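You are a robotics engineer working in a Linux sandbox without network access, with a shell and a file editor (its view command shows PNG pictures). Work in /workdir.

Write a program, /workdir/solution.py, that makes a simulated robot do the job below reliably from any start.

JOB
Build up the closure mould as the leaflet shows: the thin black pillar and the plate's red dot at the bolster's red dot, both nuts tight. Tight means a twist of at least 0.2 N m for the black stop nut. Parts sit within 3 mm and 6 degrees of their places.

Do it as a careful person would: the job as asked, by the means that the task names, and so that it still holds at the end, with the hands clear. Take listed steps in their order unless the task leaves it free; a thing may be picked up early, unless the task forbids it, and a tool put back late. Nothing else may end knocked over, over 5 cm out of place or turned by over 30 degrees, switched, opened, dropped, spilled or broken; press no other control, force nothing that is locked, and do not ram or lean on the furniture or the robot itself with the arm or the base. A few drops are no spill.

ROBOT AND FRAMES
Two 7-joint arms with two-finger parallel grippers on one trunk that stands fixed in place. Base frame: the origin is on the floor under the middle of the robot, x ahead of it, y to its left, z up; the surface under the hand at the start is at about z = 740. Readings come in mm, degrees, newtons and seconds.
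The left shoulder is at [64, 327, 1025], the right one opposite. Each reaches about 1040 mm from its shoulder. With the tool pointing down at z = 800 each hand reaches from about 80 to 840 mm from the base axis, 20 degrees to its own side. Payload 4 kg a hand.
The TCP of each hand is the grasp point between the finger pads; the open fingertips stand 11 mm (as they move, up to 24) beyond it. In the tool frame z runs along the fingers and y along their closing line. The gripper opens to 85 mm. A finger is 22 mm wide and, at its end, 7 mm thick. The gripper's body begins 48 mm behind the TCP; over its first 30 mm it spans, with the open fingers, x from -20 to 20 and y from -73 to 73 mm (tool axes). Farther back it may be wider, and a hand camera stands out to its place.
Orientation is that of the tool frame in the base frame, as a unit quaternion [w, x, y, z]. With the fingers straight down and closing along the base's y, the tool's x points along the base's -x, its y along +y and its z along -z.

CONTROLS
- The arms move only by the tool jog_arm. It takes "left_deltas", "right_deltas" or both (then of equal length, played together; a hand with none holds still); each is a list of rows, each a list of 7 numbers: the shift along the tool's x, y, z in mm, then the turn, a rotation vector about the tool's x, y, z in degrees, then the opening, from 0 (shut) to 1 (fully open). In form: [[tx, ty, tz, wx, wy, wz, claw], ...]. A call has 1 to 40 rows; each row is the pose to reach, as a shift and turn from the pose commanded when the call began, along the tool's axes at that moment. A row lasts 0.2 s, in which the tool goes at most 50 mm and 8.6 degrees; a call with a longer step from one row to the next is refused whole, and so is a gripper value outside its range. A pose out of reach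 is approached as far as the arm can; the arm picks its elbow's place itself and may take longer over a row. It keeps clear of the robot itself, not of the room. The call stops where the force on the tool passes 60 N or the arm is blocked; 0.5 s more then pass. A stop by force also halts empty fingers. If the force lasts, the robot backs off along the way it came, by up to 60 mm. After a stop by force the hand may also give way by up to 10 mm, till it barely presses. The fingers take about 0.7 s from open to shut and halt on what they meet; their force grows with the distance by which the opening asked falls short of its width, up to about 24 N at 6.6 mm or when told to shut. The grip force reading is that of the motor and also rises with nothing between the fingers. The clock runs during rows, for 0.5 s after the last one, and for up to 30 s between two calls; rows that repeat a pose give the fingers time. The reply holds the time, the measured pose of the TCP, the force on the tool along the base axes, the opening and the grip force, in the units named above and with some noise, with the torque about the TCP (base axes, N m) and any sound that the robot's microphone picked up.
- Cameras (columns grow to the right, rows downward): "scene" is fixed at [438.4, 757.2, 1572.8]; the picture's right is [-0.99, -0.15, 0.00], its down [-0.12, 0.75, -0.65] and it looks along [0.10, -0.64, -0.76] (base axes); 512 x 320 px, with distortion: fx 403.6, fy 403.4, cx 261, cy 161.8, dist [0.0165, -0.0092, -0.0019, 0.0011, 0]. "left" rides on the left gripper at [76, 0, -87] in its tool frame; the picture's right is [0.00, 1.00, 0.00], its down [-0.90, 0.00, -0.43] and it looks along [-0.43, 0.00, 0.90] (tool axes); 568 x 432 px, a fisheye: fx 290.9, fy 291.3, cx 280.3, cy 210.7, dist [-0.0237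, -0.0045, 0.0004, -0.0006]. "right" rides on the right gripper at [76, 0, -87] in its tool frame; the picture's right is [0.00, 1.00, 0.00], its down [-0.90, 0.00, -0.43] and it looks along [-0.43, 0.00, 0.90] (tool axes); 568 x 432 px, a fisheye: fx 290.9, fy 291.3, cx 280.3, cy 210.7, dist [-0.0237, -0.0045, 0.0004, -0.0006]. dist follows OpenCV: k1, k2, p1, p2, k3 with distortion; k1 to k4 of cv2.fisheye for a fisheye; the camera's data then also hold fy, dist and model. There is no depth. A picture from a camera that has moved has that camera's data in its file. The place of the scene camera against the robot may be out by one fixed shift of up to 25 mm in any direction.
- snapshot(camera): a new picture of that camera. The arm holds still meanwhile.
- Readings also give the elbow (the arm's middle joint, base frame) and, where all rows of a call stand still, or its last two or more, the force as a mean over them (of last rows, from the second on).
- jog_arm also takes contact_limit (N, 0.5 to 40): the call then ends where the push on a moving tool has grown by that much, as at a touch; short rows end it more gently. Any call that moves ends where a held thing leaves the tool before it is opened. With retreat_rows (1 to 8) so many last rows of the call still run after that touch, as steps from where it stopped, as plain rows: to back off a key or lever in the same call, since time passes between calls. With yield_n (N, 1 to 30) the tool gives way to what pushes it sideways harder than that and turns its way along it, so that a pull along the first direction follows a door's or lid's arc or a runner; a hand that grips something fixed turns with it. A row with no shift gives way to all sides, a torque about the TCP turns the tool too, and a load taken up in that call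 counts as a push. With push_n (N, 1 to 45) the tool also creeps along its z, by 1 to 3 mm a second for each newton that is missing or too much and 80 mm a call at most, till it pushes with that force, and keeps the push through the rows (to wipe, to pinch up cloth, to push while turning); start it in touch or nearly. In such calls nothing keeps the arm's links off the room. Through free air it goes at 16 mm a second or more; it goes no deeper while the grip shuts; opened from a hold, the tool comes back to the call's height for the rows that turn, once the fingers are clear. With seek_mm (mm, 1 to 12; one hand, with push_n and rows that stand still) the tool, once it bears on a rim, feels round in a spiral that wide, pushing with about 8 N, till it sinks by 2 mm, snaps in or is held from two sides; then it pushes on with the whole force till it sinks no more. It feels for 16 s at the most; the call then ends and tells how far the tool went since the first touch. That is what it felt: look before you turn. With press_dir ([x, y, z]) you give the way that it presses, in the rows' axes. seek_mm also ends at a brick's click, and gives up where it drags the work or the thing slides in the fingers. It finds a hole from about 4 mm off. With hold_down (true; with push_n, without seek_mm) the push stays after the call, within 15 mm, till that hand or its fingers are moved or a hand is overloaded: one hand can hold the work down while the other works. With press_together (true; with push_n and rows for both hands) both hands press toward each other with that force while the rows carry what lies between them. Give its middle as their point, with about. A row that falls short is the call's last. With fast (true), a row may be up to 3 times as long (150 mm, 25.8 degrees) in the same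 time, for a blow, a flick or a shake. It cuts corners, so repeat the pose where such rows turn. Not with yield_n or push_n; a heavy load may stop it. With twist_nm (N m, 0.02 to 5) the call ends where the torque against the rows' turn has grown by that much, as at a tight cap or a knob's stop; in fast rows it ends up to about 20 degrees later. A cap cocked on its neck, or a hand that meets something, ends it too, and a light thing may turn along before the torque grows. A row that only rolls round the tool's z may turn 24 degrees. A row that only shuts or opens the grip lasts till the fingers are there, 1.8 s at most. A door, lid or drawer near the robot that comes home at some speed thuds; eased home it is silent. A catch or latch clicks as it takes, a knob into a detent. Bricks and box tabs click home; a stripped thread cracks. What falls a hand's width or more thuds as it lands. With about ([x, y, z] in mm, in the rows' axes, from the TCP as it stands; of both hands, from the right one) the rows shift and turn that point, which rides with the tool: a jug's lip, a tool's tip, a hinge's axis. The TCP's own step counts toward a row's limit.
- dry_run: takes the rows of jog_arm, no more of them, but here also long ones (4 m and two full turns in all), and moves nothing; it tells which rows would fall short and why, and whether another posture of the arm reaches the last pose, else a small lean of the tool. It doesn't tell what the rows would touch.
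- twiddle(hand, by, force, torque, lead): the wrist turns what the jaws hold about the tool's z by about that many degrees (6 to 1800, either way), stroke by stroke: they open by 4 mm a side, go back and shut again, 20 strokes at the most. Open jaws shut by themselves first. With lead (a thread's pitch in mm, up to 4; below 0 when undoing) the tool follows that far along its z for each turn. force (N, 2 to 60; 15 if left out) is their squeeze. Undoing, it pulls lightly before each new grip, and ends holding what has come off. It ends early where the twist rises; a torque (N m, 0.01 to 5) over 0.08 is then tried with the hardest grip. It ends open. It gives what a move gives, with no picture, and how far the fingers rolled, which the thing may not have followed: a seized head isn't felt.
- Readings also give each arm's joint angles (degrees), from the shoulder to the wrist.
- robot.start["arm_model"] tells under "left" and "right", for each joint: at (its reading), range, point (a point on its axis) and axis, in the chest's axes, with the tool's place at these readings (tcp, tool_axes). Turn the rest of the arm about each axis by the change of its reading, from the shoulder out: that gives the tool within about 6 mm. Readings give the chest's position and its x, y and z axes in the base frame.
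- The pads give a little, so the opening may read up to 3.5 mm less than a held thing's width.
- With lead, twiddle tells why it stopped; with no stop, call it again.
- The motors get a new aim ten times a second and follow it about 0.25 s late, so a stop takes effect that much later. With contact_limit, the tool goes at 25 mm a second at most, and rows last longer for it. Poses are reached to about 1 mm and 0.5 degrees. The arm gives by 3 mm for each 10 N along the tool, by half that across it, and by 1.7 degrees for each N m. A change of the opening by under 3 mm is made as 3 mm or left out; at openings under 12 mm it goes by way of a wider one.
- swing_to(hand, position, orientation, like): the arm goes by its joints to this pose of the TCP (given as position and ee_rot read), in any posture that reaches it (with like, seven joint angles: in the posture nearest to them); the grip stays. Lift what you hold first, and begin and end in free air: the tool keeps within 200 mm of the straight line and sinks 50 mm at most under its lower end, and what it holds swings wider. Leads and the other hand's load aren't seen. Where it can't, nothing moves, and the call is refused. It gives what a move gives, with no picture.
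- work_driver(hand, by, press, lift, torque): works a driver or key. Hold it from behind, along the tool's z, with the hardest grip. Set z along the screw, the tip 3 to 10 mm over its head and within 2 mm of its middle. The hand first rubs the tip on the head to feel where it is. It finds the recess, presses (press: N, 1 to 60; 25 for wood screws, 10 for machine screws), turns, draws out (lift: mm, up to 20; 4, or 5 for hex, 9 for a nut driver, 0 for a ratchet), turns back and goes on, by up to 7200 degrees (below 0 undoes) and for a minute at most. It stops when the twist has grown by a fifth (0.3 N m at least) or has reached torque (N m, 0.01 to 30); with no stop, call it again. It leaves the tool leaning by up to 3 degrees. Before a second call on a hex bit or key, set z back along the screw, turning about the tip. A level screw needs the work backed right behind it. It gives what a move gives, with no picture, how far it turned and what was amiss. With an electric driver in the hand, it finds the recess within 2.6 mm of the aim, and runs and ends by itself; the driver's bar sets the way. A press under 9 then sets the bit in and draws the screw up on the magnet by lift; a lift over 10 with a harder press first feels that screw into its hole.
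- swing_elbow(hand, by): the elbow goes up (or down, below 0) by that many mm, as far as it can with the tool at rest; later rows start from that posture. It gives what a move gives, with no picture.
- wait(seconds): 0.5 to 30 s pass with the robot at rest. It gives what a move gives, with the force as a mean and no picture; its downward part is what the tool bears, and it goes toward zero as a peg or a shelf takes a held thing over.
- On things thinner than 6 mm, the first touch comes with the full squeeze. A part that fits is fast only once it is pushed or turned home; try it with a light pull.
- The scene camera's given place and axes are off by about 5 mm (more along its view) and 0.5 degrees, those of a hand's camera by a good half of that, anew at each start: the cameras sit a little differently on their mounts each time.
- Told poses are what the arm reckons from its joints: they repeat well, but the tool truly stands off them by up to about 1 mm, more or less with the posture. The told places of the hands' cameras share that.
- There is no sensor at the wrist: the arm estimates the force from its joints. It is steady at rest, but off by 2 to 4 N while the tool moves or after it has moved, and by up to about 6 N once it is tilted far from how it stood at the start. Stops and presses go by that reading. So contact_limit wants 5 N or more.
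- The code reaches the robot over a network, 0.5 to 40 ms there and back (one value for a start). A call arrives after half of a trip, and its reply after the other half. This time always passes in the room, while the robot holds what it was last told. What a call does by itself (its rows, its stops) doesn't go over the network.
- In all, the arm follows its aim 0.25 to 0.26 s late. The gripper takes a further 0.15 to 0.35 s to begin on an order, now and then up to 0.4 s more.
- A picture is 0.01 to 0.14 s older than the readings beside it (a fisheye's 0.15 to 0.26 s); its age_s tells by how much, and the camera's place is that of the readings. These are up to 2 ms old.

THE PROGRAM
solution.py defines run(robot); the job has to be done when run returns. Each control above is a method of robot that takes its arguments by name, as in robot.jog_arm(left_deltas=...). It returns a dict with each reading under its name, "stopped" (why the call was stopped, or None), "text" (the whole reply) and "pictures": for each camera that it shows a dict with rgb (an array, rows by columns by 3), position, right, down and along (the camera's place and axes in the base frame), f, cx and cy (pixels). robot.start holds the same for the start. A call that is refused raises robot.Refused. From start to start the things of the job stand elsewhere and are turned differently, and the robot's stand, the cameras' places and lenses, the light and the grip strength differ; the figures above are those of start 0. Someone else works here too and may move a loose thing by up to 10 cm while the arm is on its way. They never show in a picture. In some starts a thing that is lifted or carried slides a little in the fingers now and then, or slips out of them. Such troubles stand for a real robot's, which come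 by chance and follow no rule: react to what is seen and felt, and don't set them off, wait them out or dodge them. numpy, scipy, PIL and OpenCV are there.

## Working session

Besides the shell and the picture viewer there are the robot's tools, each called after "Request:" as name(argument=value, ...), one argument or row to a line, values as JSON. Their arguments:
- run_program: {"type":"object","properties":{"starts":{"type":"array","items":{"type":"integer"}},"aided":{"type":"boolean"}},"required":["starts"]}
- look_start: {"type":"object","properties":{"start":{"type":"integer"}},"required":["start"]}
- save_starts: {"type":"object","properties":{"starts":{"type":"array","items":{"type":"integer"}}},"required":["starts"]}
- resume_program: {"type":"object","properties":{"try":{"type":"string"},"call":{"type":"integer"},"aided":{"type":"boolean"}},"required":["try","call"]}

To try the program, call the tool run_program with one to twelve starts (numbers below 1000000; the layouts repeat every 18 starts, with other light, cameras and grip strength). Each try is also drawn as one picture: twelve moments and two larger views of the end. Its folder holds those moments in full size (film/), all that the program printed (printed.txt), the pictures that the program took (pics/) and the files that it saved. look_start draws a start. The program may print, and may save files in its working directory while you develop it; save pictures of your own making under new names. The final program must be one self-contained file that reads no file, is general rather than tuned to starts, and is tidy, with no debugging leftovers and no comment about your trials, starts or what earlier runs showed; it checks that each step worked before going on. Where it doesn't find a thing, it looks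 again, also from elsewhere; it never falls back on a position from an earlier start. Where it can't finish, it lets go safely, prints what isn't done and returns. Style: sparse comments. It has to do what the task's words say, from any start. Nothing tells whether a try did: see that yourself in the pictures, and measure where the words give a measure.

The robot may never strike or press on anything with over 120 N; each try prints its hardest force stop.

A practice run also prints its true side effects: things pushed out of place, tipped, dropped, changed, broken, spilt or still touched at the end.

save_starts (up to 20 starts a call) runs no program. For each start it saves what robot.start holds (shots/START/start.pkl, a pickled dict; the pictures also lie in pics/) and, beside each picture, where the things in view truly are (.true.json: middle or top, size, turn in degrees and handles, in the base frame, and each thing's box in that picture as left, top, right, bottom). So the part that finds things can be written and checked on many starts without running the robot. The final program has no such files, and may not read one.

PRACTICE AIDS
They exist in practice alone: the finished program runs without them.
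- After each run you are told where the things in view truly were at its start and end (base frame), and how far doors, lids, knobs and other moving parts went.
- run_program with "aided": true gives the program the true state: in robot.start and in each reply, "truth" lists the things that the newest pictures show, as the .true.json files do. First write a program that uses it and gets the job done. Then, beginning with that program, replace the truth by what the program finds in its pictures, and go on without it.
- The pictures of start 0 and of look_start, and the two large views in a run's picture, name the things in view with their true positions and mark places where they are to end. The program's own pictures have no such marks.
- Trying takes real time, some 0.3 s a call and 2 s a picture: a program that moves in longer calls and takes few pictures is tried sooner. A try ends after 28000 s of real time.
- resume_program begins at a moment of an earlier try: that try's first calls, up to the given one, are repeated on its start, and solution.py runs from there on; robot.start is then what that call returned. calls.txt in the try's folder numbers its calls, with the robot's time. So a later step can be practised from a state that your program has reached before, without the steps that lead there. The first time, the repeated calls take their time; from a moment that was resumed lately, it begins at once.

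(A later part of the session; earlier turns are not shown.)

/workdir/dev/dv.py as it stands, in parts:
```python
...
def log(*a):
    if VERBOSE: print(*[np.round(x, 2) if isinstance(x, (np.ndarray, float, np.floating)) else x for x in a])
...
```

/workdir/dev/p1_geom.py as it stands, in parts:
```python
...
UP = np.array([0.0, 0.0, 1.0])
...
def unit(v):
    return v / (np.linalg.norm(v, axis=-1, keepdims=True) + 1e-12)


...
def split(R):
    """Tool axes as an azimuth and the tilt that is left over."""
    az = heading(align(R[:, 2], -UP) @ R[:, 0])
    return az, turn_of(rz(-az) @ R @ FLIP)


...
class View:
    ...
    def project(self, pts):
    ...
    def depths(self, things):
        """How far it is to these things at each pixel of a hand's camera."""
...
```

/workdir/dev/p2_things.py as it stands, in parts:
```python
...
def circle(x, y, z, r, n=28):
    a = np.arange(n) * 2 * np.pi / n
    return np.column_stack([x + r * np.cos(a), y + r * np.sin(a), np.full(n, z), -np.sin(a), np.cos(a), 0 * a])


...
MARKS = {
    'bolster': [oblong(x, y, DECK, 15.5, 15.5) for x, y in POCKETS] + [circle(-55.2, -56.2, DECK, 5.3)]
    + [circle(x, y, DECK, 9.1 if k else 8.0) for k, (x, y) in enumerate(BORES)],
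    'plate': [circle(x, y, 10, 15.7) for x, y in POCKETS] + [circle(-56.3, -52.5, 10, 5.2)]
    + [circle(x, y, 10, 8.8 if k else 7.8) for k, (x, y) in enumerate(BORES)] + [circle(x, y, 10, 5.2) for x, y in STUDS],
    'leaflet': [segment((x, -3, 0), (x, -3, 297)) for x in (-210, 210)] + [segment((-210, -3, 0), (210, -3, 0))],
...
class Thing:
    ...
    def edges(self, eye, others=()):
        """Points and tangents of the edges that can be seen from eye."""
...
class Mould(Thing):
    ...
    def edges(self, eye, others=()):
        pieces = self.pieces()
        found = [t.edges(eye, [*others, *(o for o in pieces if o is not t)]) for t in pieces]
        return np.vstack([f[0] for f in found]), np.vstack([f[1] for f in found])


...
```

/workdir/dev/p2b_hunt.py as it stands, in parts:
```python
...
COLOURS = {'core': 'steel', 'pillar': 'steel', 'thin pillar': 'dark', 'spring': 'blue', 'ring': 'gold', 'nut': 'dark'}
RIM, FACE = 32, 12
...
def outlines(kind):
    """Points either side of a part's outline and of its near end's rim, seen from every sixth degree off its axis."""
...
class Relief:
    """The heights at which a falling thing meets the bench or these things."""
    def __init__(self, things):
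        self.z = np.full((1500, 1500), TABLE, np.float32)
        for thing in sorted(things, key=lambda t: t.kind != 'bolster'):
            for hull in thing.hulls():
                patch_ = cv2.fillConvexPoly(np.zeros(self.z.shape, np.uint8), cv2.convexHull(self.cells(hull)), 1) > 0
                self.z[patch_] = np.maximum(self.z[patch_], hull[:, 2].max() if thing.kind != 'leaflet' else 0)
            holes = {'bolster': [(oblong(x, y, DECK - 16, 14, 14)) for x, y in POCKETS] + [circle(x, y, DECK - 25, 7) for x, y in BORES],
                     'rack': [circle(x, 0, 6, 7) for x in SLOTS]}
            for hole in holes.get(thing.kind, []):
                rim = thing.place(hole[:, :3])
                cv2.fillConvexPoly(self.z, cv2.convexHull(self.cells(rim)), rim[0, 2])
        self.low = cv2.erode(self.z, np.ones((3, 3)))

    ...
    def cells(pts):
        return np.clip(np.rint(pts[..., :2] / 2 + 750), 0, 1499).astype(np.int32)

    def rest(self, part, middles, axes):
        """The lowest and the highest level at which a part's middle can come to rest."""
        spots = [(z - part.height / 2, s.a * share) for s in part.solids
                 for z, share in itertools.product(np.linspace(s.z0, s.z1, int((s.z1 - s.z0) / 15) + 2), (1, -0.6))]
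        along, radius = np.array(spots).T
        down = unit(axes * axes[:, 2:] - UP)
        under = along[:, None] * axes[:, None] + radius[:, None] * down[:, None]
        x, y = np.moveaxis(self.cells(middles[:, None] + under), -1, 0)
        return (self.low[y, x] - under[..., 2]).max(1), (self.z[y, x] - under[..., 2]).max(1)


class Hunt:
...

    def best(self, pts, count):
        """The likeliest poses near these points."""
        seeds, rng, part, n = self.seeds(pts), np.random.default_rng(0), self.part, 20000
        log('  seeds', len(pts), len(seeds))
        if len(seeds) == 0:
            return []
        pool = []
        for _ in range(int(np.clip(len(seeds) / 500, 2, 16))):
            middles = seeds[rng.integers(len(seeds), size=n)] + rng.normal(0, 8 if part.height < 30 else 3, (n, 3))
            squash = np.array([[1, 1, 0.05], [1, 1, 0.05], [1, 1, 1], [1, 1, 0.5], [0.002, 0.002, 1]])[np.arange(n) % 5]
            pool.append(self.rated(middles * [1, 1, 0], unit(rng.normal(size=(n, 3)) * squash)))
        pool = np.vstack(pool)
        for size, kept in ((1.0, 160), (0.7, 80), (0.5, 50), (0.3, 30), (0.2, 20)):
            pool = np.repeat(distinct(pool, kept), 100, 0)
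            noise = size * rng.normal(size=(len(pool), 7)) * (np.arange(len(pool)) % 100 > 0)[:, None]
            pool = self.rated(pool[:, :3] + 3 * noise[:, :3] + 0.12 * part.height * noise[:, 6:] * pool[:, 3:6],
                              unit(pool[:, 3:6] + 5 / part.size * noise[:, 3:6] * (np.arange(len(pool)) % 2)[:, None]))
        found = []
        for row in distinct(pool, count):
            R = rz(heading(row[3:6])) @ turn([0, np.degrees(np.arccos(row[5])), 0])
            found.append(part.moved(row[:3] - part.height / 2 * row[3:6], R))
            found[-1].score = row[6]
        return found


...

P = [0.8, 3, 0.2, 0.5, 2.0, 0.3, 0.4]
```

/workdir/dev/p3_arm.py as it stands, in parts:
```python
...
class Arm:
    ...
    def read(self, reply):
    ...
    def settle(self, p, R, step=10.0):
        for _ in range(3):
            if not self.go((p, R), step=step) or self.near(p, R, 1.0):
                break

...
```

View /workdir/v/a.png

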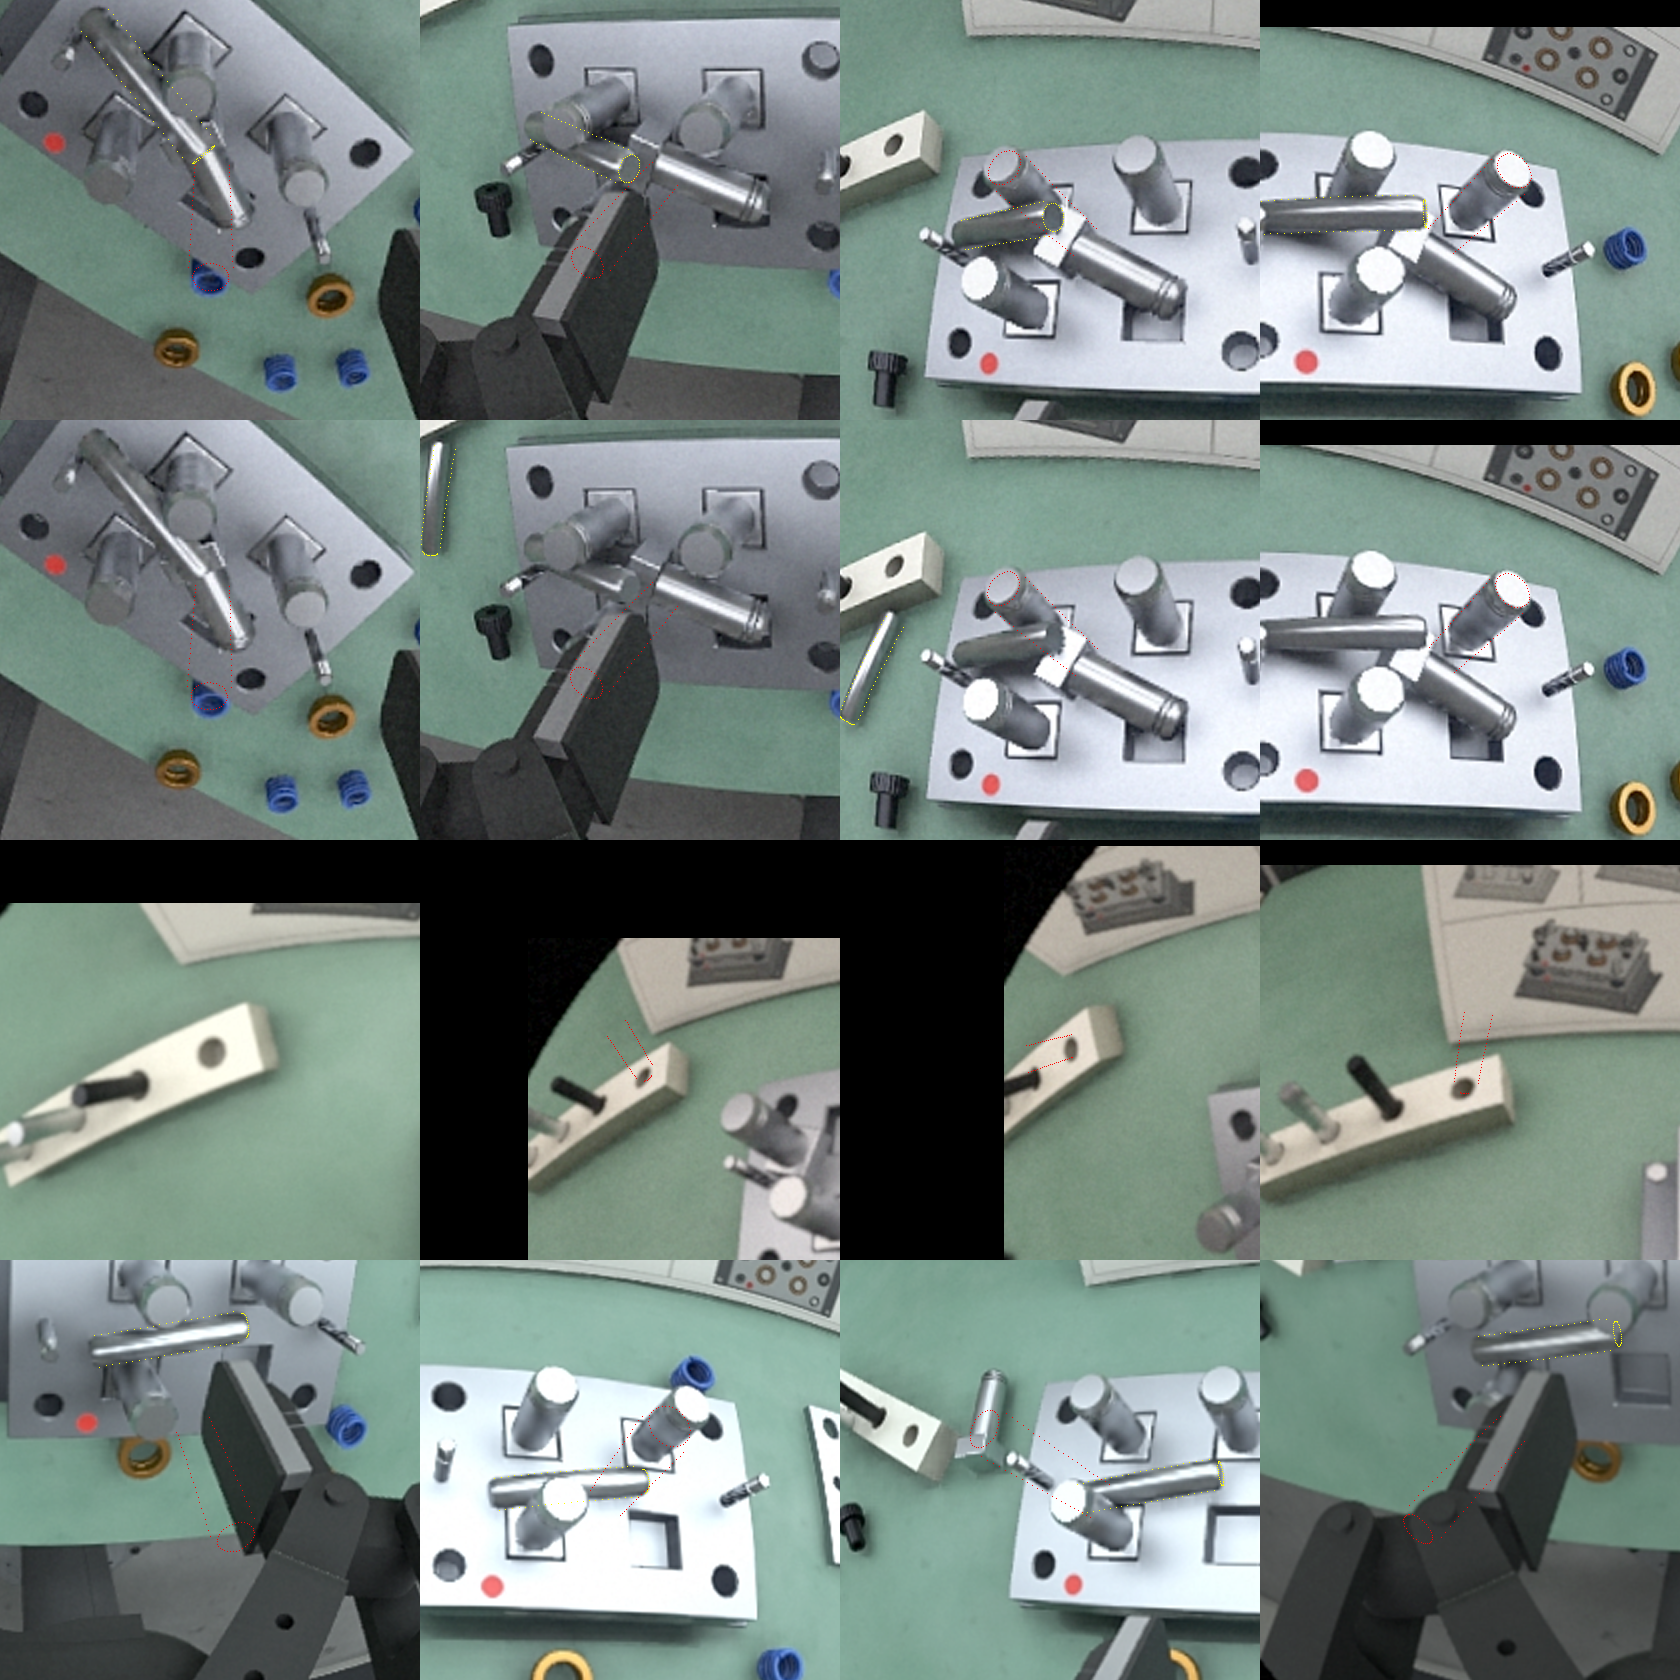

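```bash
cd /workdir/dev; python - <<'EOF'
s=open('p2b_hunt.py').read()
a=s.index("    def rest(self, part"); b=s.index("    def best(self, pts")
s=s[:a]+'''    def settle(self, part, middles, axes):
        """Lets these poses down onto the relief; returns their middles and whether they would stay so."""
        spots = [(z - part.height / 2, s.a * share) for s in part.solids
                 for z, share in itertools.product(np.linspace(s.z0, s.z1, int((s.z1 - s.z0) / 12) + 2), (1, -0.6))]
        along, radius = np.array(spots).T
        under = along[:, None] * axes[:, None] + radius[:, None] * unit(axes * axes[:, 2:] - UP)[:, None]
        x, y = np.moveaxis(self.cells(middles[:, None] + under), -1, 0)
        low, high = self.low[y, x] - under[..., 2], self.high[y, x] - under[..., 2]
        z = np.clip(middles[:, 2], low.max(1) - 1, np.minimum(high.max(1), low.max(1) + 20) + 1)
        borne = high > z[:, None] - 5
        stays = borne[:, along > -8].any(1) & borne[:, along < 8].any(1) | (abs(axes[:, 2]) > 0.99)
        return np.column_stack([middles[:, :2], z]), stays


def grain(rgb):
    """The direction of the edges at each pixel, as cosine and sine of twice their normal's angle."""
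    r, g, b = np.moveaxis(np.log(cv2.GaussianBlur(rgb, (0, 0), 0.9) + 20), -1, 0)
    dy, dx = np.gradient(np.dstack([g, 2 * (r - g), 2 * (b - g)]), axis=(0, 1))
    double = np.dstack([(dx * dx - dy * dy).sum(2), (2 * dx * dy).sum(2)])
    return double / ((dx * dx + dy * dy).sum(2, keepdims=True) + 0.035 ** 2)


class Hunt:
    """Searches pictures for a round part in any pose in which it can rest."""

    def __init__(self, views, kind, known):
        self.views, self.part, self.relief = views, Thing(kind, [0, 0, 0]), Relief(known)
        self.shades, self.cues = [], []
        for view in views:
            depth = view.depths(known)
            new = (cv2.morphologyEx(depth, cv2.MORPH_GRADIENT, np.ones((5, 5))) < 16).astype(np.float32)
            for thing in (t for t in known if t.kind in MARKS or t.kind == 'core'):
                for u, v in view.project(thing.edges(view.p, known)[0]).astype(int):
                    cv2.circle(new, (u, v), 3, 0, -1)
            bare = cv2.erode(depth, np.ones((5, 5))) > 5000
            depth *= cv2.erode(view.depths([t for t in known if t.kind in ('leaflet', 'stand')]), np.ones((7, 7))) > 5000
            colour = view.maps[COLOURS[kind]]
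            if COLOURS[kind] == 'steel':
                colour = np.where(bare, np.maximum(colour, 0.7 * view.maps['dark']), 0.5 * colour)
            self.shades.append(np.dstack([np.log(cv2.GaussianBlur(view.rgb, (0, 0), 1.0) + 20), colour]))
            self.cues.append(np.dstack([depth * view.open, new, cv2.GaussianBlur(grain(view.rgb) * new[..., None], (0, 0), 1.2)]))

    def seeds(self, pts):
        """Those points which show the part's colour wherever they are in sight."""
        hits, sights = np.zeros(len(pts)), np.zeros(len(pts))
        for view, cues in zip(self.views, self.cues):
            u, v = np.clip(np.rint(view.project(pts)), 0, np.array(view.open.shape[::-1]) - 1).astype(int).T
            seen = cues[v, u, 0] > np.linalg.norm(pts - view.p, axis=1) + 8
            hits, sights = hits + seen * cv2.dilate(view.maps[COLOURS[self.part.kind]], np.ones((3, 3)))[v, u], sights + seen
            keep = sights - hits < 0.3 * len(self.views) + 0.5
            pts, hits, sights = pts[keep], hits[keep], sights[keep]
        return pts[(sights >= 2) & (hits > 0.7 * sights)]

    def features(self, middles, axes):
        """How well the outlines of these poses show in the pictures."""
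        total, sights = np.zeros((len(middles), 8)), np.zeros(len(middles))
        for view, shades, cues in zip(self.views, self.shades, self.cues):
            uv = view.project(middles)
            shown = np.flatnonzero((abs(uv - view.c) < view.c).all(1))
            if len(shown) == 0:
                continue
            c, axis, uv = middles[shown], axes[shown], uv[shown]
            far = np.linalg.norm(view.p - c, axis=1, keepdims=True).astype(np.float32)
            back = (view.p - c) / far
            cos = np.clip((axis * back).sum(1), -1, 1)
            side = unit(np.cross(back, axis))
            scale = np.stack([view.project(c + d) - uv for d in (np.cross(side, back), side)], 1).astype(np.float32)
            pts = outlines(self.part.kind)[np.rint(np.degrees(np.arccos(cos)) / 6).astype(int)]
            q = uv[:, None].astype(np.float32) + pts[..., :2] @ scale * (far / (far - pts[..., 2]))[..., None]
            inner, outer = np.split(cv2.remap(shades, q, None, cv2.INTER_LINEAR), 2, axis=1)
            a, b = np.split(q, 2, axis=1)
            depth, new, even, odd = np.moveaxis(cv2.remap(cues, (a + b) / 2, None, cv2.INTER_NEAREST), -1, 0)
            seen = (depth > far - pts[:, :RIM + FACE, 2] - 4).astype(np.float32)
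            seen[:, RIM:] *= cos[:, None] ** 2
            x, y = np.moveaxis(b - a, -1, 0)
            along = (even * (x * x - y * y) + odd * 2 * x * y) / (x * x + y * y + 1e-3)
            step = inner[..., :3] - outer[..., :3]
            contrast = abs(step[..., 1]) + 3 * (abs(step[..., 0] - step[..., 1]) + abs(step[..., 2] - step[..., 1]))
            contrast = (contrast / (contrast + 0.25) - 0.3) * new
            f = [(x * seen)[:, :RIM].sum(1) for x in (along, contrast, inner[..., 3] - 0.5, outer[..., 3] - 0.5, 1)] + [(x * seen)[:, RIM:].sum(1) for x in (along, contrast, 1)]
            weight = (300 / far[:, 0]) ** 2
            total[shown] += weight[:, None] * np.array(f).T / RIM
            sights[shown] += weight * (0.5 + 0.5 * seen[:, :RIM].mean(1))
        return total / (sights + 1)[:, None]

    def merit(self, middles, axes):
        return self.features(middles, axes) @ (W[0] if COLOURS[self.part.kind] == 'steel' else W[1])

    def rated(self, middles, axes):
        middles, stays = self.relief.settle(self.part, middles, axes)
        return np.column_stack([middles[stays], axes[stays], self.merit(middles[stays], axes[stays])])

'''+s[b:]
s=s.replace("        self.low = cv2.erode(self.z, np.ones((3, 3)))","        self.low, self.high = cv2.erode(self.z, np.ones((3, 3))), cv2.dilate(self.z, np.ones((3, 3)))")
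s=s.replace("P = [0.8, 3, 0.2, 0.5, 2.0, 0.3, 0.4]","W = np.array([[1, 0.5, 0.3, -0.3, -0.3, 1.5, 1, -0.3], [0.5, 0.3, 1, -1, -0.4, 0.3, 0, 0]])")
open('p2b_hunt.py','w').write(s)
EOF
export OMP_NUM_THREADS=1 OPENBLAS_NUM_THREADS=1; time python t20.py 0 1 2 3 15 16 17 18 19 21 32 34 35 47 48 49 50 51 53 4 7 9 10 12 20 26 28 36 39 58 61
```

```text
0 core z805 t96 true 0.07 | 0.14:194/28 0.13:197/26 0.13:284/159 0.12:191/153 0.12:193/28 6s
1 pillar z817 t64 true 0.10 | 0.22:133/25 0.21:126/19 0.19:121/26 0.19:136/19 0.19:128/12 6s
2 pillar z788 t0 true 0.32 | 0.33:2/1 0.32:2/0 0.23:226/90 0.23:226/90 0.20:228/90 5s
3 pillar z748 t90 true 0.36 | 0.43:4/7 0.42:4/4 0.31:8/4 0.31:12/9 0.30:11/4 6s
15 core z828 t0 true 0.18 | 0.20:3/6 0.17:113/96 0.17:113/95 0.17:110/97 0.16:109/96 6s
16 pillar z748 t90 true 0.27 | 0.53:4/10 0.51:3/10 0.43:10/9 0.43:11/9 0.40:8/8 6s
17 pillar z812 t0 true 0.34 | 0.38:275/89 0.38:274/90 0.37:1/1 0.37:279/90 0.36:274/89 5s
18 core z776 t0 true 0.32 | 0.42:2/6 0.13:79/87 0.12:56/92 0.12:4/176 0.12:78/95 6s
19 pillar z748 t90 true 0.37 | 0.50:4/7 0.49:3/6 0.40:8/7 0.40:10/8 0.40:9/9 6s
21 core z754 t93 true 0.33 | 0.37:3/8 0.22:2/171 0.21:10/8 0.16:1/163 0.15:81/118 6s
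32 core z754 t93 true 0.37 | 0.40:2/3 0.22:2/160 0.20:243/100 0.19:251/100 0.19:241/86 5s
34 pillar z812 t0 true 0.34 | 0.35:0/0 0.32:2/0 0.23:221/90 0.23:224/89 0.22:224/89 5s
35 pillar z800 t90 true 0.19 | 0.24:95/10 0.23:95/11 0.22:101/11 0.22:92/11 0.22:101/9 5s
47 core z828 t0 true 0.01 | 0.17:210/93 0.16:211/90 0.14:206/90 0.14:212/96 0.14:209/92 5s
48 pillar z799 t90 true 0.11 | 0.24:227/4 0.24:227/4 0.23:227/4 0.23:236/5 0.23:226/5 5s
49 pillar z748 t90 true 0.22 | 0.40:8/9 0.40:6/4 0.31:11/9 0.31:12/7 0.28:11/5 5s
50 core z753 t93 true 0.38 | 0.41:2/4 0.23:10/8 0.21:2/171 0.18:232/35 0.16:229/33 5s
51 pillar z800 t90 true 0.10 | 0.24:20/2 0.24:21/1 0.23:226/4 0.23:226/5 0.23:234/7 6s
53 core z829 t0 true 0.11 | 0.18:55/58 0.17:244/94 0.15:244/92 0.15:250/92 0.15:253/92 6s
4 thin pillar z834 t0 true 0.53 | 0.54:1/0 0.53:0/0 0.25:159/87 0.25:155/82 0.24:164/90 3s
7 spring z753 t90 true 0.75 | 0.83:2/10 0.82:3/13 0.80:3/18 0.80:2/19 0.70:2/88 2s
9 ring z748 t0 true 0.92 | 0.93:2/2 0.90:6/29 0.89:5/27 0.88:6/33 0.88:6/31 2s
10 ring z748 t180 true 0.92 | 0.93:1/6 0.87:2/180 0.62:5/152 0.59:5/153 0.57:5/151 2s
12 ring z748 t0 true 0.91 | 0.94:3/7 0.93:5/27 0.90:5/30 0.90:5/29 0.89:5/30 2s
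20 thin pillar z834 t0 true 0.46 | 0.54:1/1 0.50:1/1 0.21:98/53 0.21:127/84 0.21:118/79 6s
26 ring z748 t0 true 0.92 | 0.93:2/5 0.92:5/29 0.91:5/27 0.89:5/28 0.87:6/32 2s
28 ring z803 t140 true 0.56 | 0.59:3/16 0.52:3/47 0.51:8/159 0.50:3/39 0.48:7/126 2s
36 thin pillar z808 t76 true 0.49 | 0.50:1/1 0.49:0/0 0.31:10/1 0.30:9/3 0.29:110/72 3s
39 spring z753 t90 true 0.42 | 0.50:2/16 0.50:2/15 0.50:3/22 0.50:2/21 0.42:198/90 2s
58 ring z747 t0 true 0.61 | 0.63:4/173 0.62:1/1 0.52:6/28 0.52:6/27 0.52:6/27 2s
61 ring z757 t90 true 0.51 | 0.55:2/6 0.43:2/176 0.36:4/86 0.36:2/108 0.35:4/150 2s
real	1m10.244s
user	2m11.248s
sys	0m6.774s
```

```bash
cd /workdir/dev; ls -la; wc -l p*.py; cat build.py
```

```text
total 524
drwxr-xr-x 2 agent agent   4096 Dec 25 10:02 .
drwxr-xr-x 8 agent agent   4096 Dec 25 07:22 ..
-rw-r--r-- 1 agent agent   3798 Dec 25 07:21 base.py
-rw-r--r-- 1 agent agent    541 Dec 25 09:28 build.py
-rw-r--r-- 1 agent agent    200 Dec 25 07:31 cal004.npy
-rw-r--r-- 1 agent agent    304 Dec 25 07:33 cal004b.npy
-rw-r--r-- 1 agent agent 185684 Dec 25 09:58 cases.pkl
-rw-r--r-- 1 agent agent   2591 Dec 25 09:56 dv.py
-rw-r--r-- 1 agent agent   2153 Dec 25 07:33 ef.py
-rw-r--r-- 1 agent agent    966 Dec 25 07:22 ex1.py
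-rw-r--r-- 1 agent agent   2531 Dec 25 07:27 ex2.py
-rw-r--r-- 1 agent agent   1332 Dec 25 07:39 ex3.py
-rw-r--r-- 1 agent agent   3210 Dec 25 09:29 ex4.py
-rw-r--r-- 1 agent agent   2213 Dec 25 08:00 log.py
-rw-r--r-- 1 agent agent    176 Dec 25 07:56 m004.npy
-rw-r--r-- 1 agent agent   1128 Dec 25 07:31 m1.py
-rw-r--r-- 1 agent agent   1010 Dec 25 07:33 m2.py
-rw-r--r-- 1 agent agent   2146 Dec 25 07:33 m3.py
-rw-r--r-- 1 agent agent   2941 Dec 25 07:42 m4.py
-rw-r--r-- 1 agent agent   2604 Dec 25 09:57 mkcases.py
-rw-r--r-- 1 agent agent   5895 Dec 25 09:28 old_p1.py
-rw-r--r-- 1 agent agent  16524 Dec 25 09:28 old_p2.py
-rw-r--r-- 1 agent agent   7654 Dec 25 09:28 old_p3.py
-rw-r--r-- 1 agent agent  24742 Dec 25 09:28 old_p4.py
-rw-r--r-- 1 agent agent   6995 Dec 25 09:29 p1_geom.py
-rw-r--r-- 1 agent agent  16582 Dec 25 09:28 p2_things.py
-rw-r--r-- 1 agent agent  10451 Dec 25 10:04 p2b_hunt.py
-rw-r--r-- 1 agent agent   7654 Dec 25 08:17 p3_arm.py
-rw-r--r-- 1 agent agent  25482 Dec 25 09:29 p4_job.py
-rw-r--r-- 1 agent agent    658 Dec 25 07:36 t1.py
-rw-r--r-- 1 agent agent    644 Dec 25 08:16 t10.py
-rw-r--r-- 1 agent agent    676 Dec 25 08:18 t11.py
-rw-r--r-- 1 agent agent    863 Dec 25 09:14 t12.py
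-rw-r--r-- 1 agent agent   1850 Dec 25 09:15 t13.py
-rw-r--r-- 1 agent agent    708 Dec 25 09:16 t14.py
-rw-r--r-- 1 agent agent    734 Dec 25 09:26 t15.py
-rw-r--r-- 1 agent agent    925 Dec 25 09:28 t16.py
-rw-r--r-- 1 agent agent    587 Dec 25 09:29 t17.py
-rw-r--r-- 1 agent agent    799 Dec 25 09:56 t18.py
-rw-r--r-- 1 agent agent    157 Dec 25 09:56 t19.py
-rw-r--r-- 1 agent agent   1898 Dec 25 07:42 t2.py
-rw-r--r-- 1 agent agent   1274 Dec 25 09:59 t20.py
-rw-r--r-- 1 agent agent    219 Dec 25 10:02 t21.py
-rw-r--r-- 1 agent agent   1258 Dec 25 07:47 t3.py
-rw-r--r-- 1 agent agent    895 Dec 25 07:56 t4.py
-rw-r--r-- 1 agent agent   1634 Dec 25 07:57 t5.py
-rw-r--r-- 1 agent agent    490 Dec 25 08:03 t6.py
-rw-r--r-- 1 agent agent   1066 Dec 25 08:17 t7.py
-rw-r--r-- 1 agent agent    655 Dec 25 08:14 t8.py
-rw-r--r-- 1 agent agent    610 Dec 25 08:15 t9.py
-rw-r--r-- 1 agent agent   1748 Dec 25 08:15 tune.py
-rw-r--r-- 1 agent agent   1544 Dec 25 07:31 util.py
-rw-r--r-- 1 agent agent    888 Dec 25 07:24 vw.py
-rw-r--r-- 1 agent agent   3830 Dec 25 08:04 world0.pkl
-rw-r--r-- 1 agent agent   3830 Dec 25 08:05 world11.pkl
-rw-r--r-- 1 agent agent   3830 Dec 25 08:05 world16.pkl
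-rw-r--r-- 1 agent agent   3830 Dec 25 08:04 world2.pkl
-rw-r--r-- 1 agent agent   3830 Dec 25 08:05 world3.pkl
-rw-r--r-- 1 agent agent   3830 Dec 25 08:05 world9.pkl
  176 p1_geom.py
  341 p2_things.py
  175 p2b_hunt.py
  166 p3_arm.py
  531 p4_job.py
 1389 total
import re, sys
final = 'final' in sys.argv
parts = ['p1_geom', 'p2_things', 'p2b_hunt', 'p3_arm', 'p4_job'] + ([] if final else ['log'])
s = ''.join(open(f'/workdir/dev/{p}.py').read() for p in parts)
if final:
    s = ''.join(l for l in s.splitlines(True) if not re.match(r'\s*(log|dev_note)\(', l) and not l.rstrip().endswith('# dev'))
for extra in sys.argv[1:]:
    if extra.endswith('.py'): s += '\n\n' + open(extra).read()
open('/workdir/solution.py', 'w').write(s)
compile(s, 'solution.py', 'exec')
print(len(s.splitlines()), 'lines')
```

```bash
cd /workdir/dev; cat p1_geom.py
```

```text
"""Builds up the closure mould: cores, pillars, springs, plate, rings, stop nuts."""
import collections
import copy
import functools
import itertools
from types import SimpleNamespace

import cv2
import numpy as np
from scipy import ndimage
from scipy.spatial.transform import Rotation

TABLE = 740.0
UP = np.array([0.0, 0.0, 1.0])
FLIP = np.diag([1.0, -1.0, -1.0])
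CAMERA_AT = np.array([76.0, 0.0, -87.0])
SIGHT = np.array([-0.43, 0.0, 0.9])


# ---------------------------------------------------------------- geometry

def turn(vec):
    return Rotation.from_rotvec(vec, degrees=True).as_matrix()


def turn_of(R):
    return Rotation.from_matrix(R).as_rotvec(degrees=True)


def rz(deg):
    c, s = np.cos(np.radians(deg)), np.sin(np.radians(deg))
    return np.array([[c, -s, 0], [s, c, 0], [0, 0, 1.0]])


def wrap(deg, period=360.0):
    return (deg + period / 2) % period - period / 2


def heading(v):
    return float(np.degrees(np.arctan2(v[1], v[0])))


def unit(v):
    return v / (np.linalg.norm(v, axis=-1, keepdims=True) + 1e-12)


def apart(a, b):
    return float(np.hypot(a[0] - b[0], a[1] - b[1]))


def at(p, z):
    return np.array([p[0], p[1], z], float)


def align(a, b):
    """The least turn that takes direction a to direction b."""
    axis = np.cross(a, b)
    return turn(unit(axis) * np.degrees(np.arctan2(np.linalg.norm(axis), np.dot(a, b))))


def tool(az, lean=0.0):
    """Tool pointing down, its camera toward az and its fingers leaning that way."""
    return rz(az) @ turn([0, -lean, 0]) @ FLIP


def split(R):
    """Tool axes as an azimuth and the tilt that is left over."""
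    az = heading(align(R[:, 2], -UP) @ R[:, 0])
    return az, turn_of(rz(-az) @ R @ FLIP)


def grid(x0, x1, y0, y1, z, step):
    x, y = np.meshgrid(np.arange(x0, x1, step), np.arange(y0, y1, step))
    return np.stack([x, y, np.full_like(x, z, dtype=float)], -1)


# ---------------------------------------------------------------- pictures

def ramp(v, a, b):
    return np.clip((v - a) / (b - a), 0, 1).astype(np.float32)


class View:
    """One picture with its camera, and colour maps relative to the bench's mat."""

    def __init__(self, pic):
        self.rgb = np.asarray(pic['rgb'], np.float32)
        self.p = np.array(pic['position'], float)
        u, _, vt = np.linalg.svd(np.array([pic['right'], pic['down'], pic['along']], float).T)
        self.R = u @ vt
        self.f = np.array([pic['f'], pic.get('fy', pic['f'])], float)
        self.c = np.array([pic['cx'], pic['cy']], float)
        self.dist = np.array(pic.get('dist', np.zeros(5)), float)
        self.fisheye = pic.get('model') == 'fisheye'
        self.lens = np.zeros(self.rgb.shape[:2], np.float32)
        self.lens[3:-3, 3:-3] = 1
        if self.fisheye:
            rows, cols = np.indices(self.lens.shape)
            self.lens[np.hypot(cols - self.c[0], rows - self.c[1]) > 0.98 * self.f[0]] = 0
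        self.open = self.lens.copy()
        self.maps = self.classify()

    def classify(self):
        log = np.log(cv2.GaussianBlur(self.rgb, (0, 0), 0.8) + 8)
        r, b, light = log[..., 0] - log[..., 1], log[..., 2] - log[..., 1], log.mean(2)
        mat = (r < -0.12) & (b < -0.04) & (r < b) & (b > 1.2 * r) & (light > 4.0)
        if mat.sum() < 500:
            mat = light > 4.0
        r, b, light = (m - np.median(m[mat]) for m in (r, b, light))
        lit = ramp(light, -0.85, -0.55)
        return {'mat': ramp(np.hypot(r, b), 0.14, 0.07) * lit,
                'steel': ramp(r, 0.08, 0.16) * ramp(r, 0.4, 0.3) * ramp(b, -0.02, 0.04) * ramp(b, 0.45, 0.35) * lit,
                'blue': ramp(b - r, 0.25, 0.45) * ramp(b, 0.25, 0.4),
                'gold': ramp(r - b, 0.25, 0.45) * ramp(b, 0.0, -0.1),
                'red': ramp(r, 0.35, 0.6) * ramp(b, -0.05, 0.05),
                'dark': ramp(light, -0.4, -0.8) * ramp(b - r, 0.35, 0.2) * ramp(r - b, 0.35, 0.2)}

    def cover(self, balls):
        """Marks the pixels that these balls hide."""
        far = np.linalg.norm(balls[:, :3] - self.p, axis=1)
        ahead = (balls[:, :3] - self.p) @ self.R[:, 2] > 0.25 * far
        ahead &= far > 2 * balls[:, 3]
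        for uv, size in zip(self.project(balls[ahead, :3]), balls[ahead, 3] / far[ahead]):
            cv2.circle(self.open, (int(uv[0]), int(uv[1])), int(1.2 * size * self.f[0] + 9), 0, -1)

    def shifted(self, mount):
        view = copy.copy(self)
        view.p, view.R = self.p + self.R @ mount[:3], self.R @ turn(mount[3:6])
        return view

    def project(self, pts):
        q = (np.asarray(pts, float) - self.p) @ self.R
        k = self.dist
        if self.fisheye:
            r = np.hypot(q[..., 0], q[..., 1]) + 1e-9
            t = np.arctan2(r, q[..., 2])
            t2 = np.minimum(t * t, 2.0)
            s = t * (1 + t2 * (k[0] + t2 * (k[1] + t2 * (k[2] + t2 * k[3])))) / r
            return q[..., :2] * s[..., None] * self.f + self.c
        xy = q[..., :2] / np.maximum(q[..., 2:], 1.0)
        r2 = np.minimum((xy * xy).sum(-1, keepdims=True), 1.5)
        return xy * (1 + r2 * (k[0] + r2 * k[1])) * self.f + self.c

    def depths(self, things):
        """How far it is to these things at each pixel of a hand's camera."""
        rows, cols = np.indices(self.lens.shape)[:, ::2, ::2]
        xy = (np.stack([cols, rows], -1) + 0.5 - self.c) / self.f
        r = np.linalg.norm(xy, axis=2, keepdims=True)
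        t = r / (1 + r ** 2 * (self.dist[0] + r ** 2 * self.dist[1]))
        rays = np.dstack([unit(xy) * np.sin(t), np.cos(t)]) @ self.R.T
        depth = np.full(rows.shape, 1e4, np.float32)
        for thing in things:
            far = np.linalg.norm(thing.middle - self.p)
            cone = rays @ (thing.middle - self.p) > np.sqrt(max(far ** 2 - (thing.size + 3) ** 2, 0))
            aimed, way = rays[cone], np.full(cone.sum(), max(far - thing.size, 0.0))
            for _ in range(18):
                gap = thing.distance(self.p + way[:, None] * aimed)
                way += gap * (gap > 1)
            depth[cone] = np.minimum(depth[cone], np.where(gap < 2, way, 1e4))
        return cv2.resize(depth, self.lens.shape[::-1], interpolation=cv2.INTER_NEAREST)

    def sample(self, img, pts):
        uv = self.project(pts).astype(np.float32)
        return cv2.remap(img, uv[..., 0], uv[..., 1], cv2.INTER_LINEAR)


def find_bench(views):
    """The way the bench faces, and its extent (near, far, right, left) in axes turned that way."""
    pts = grid(-200, 1400, -1400, 1400, TABLE, 8)
    mat = np.max([v.sample(v.maps['mat'], pts) for v in views], 0) > 0.6
    labels, count = ndimage.label(ndimage.binary_opening(mat, iterations=3))
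    sizes = np.bincount(labels.ravel())[1:]
    xy = pts[np.isin(labels, 1 + np.flatnonzero(sizes > 0.15 * sizes.max()))][:, :2]
    facing = float(max(range(-80, 81), key=lambda a: np.percentile(xy @ rz(a)[:2, 0], 0.3)))
    low, high = np.percentile(xy @ rz(facing)[:2, :2], [0.3, 99.7], axis=0)
    return facing, np.array([low[0], high[0], low[1], high[1]])
```

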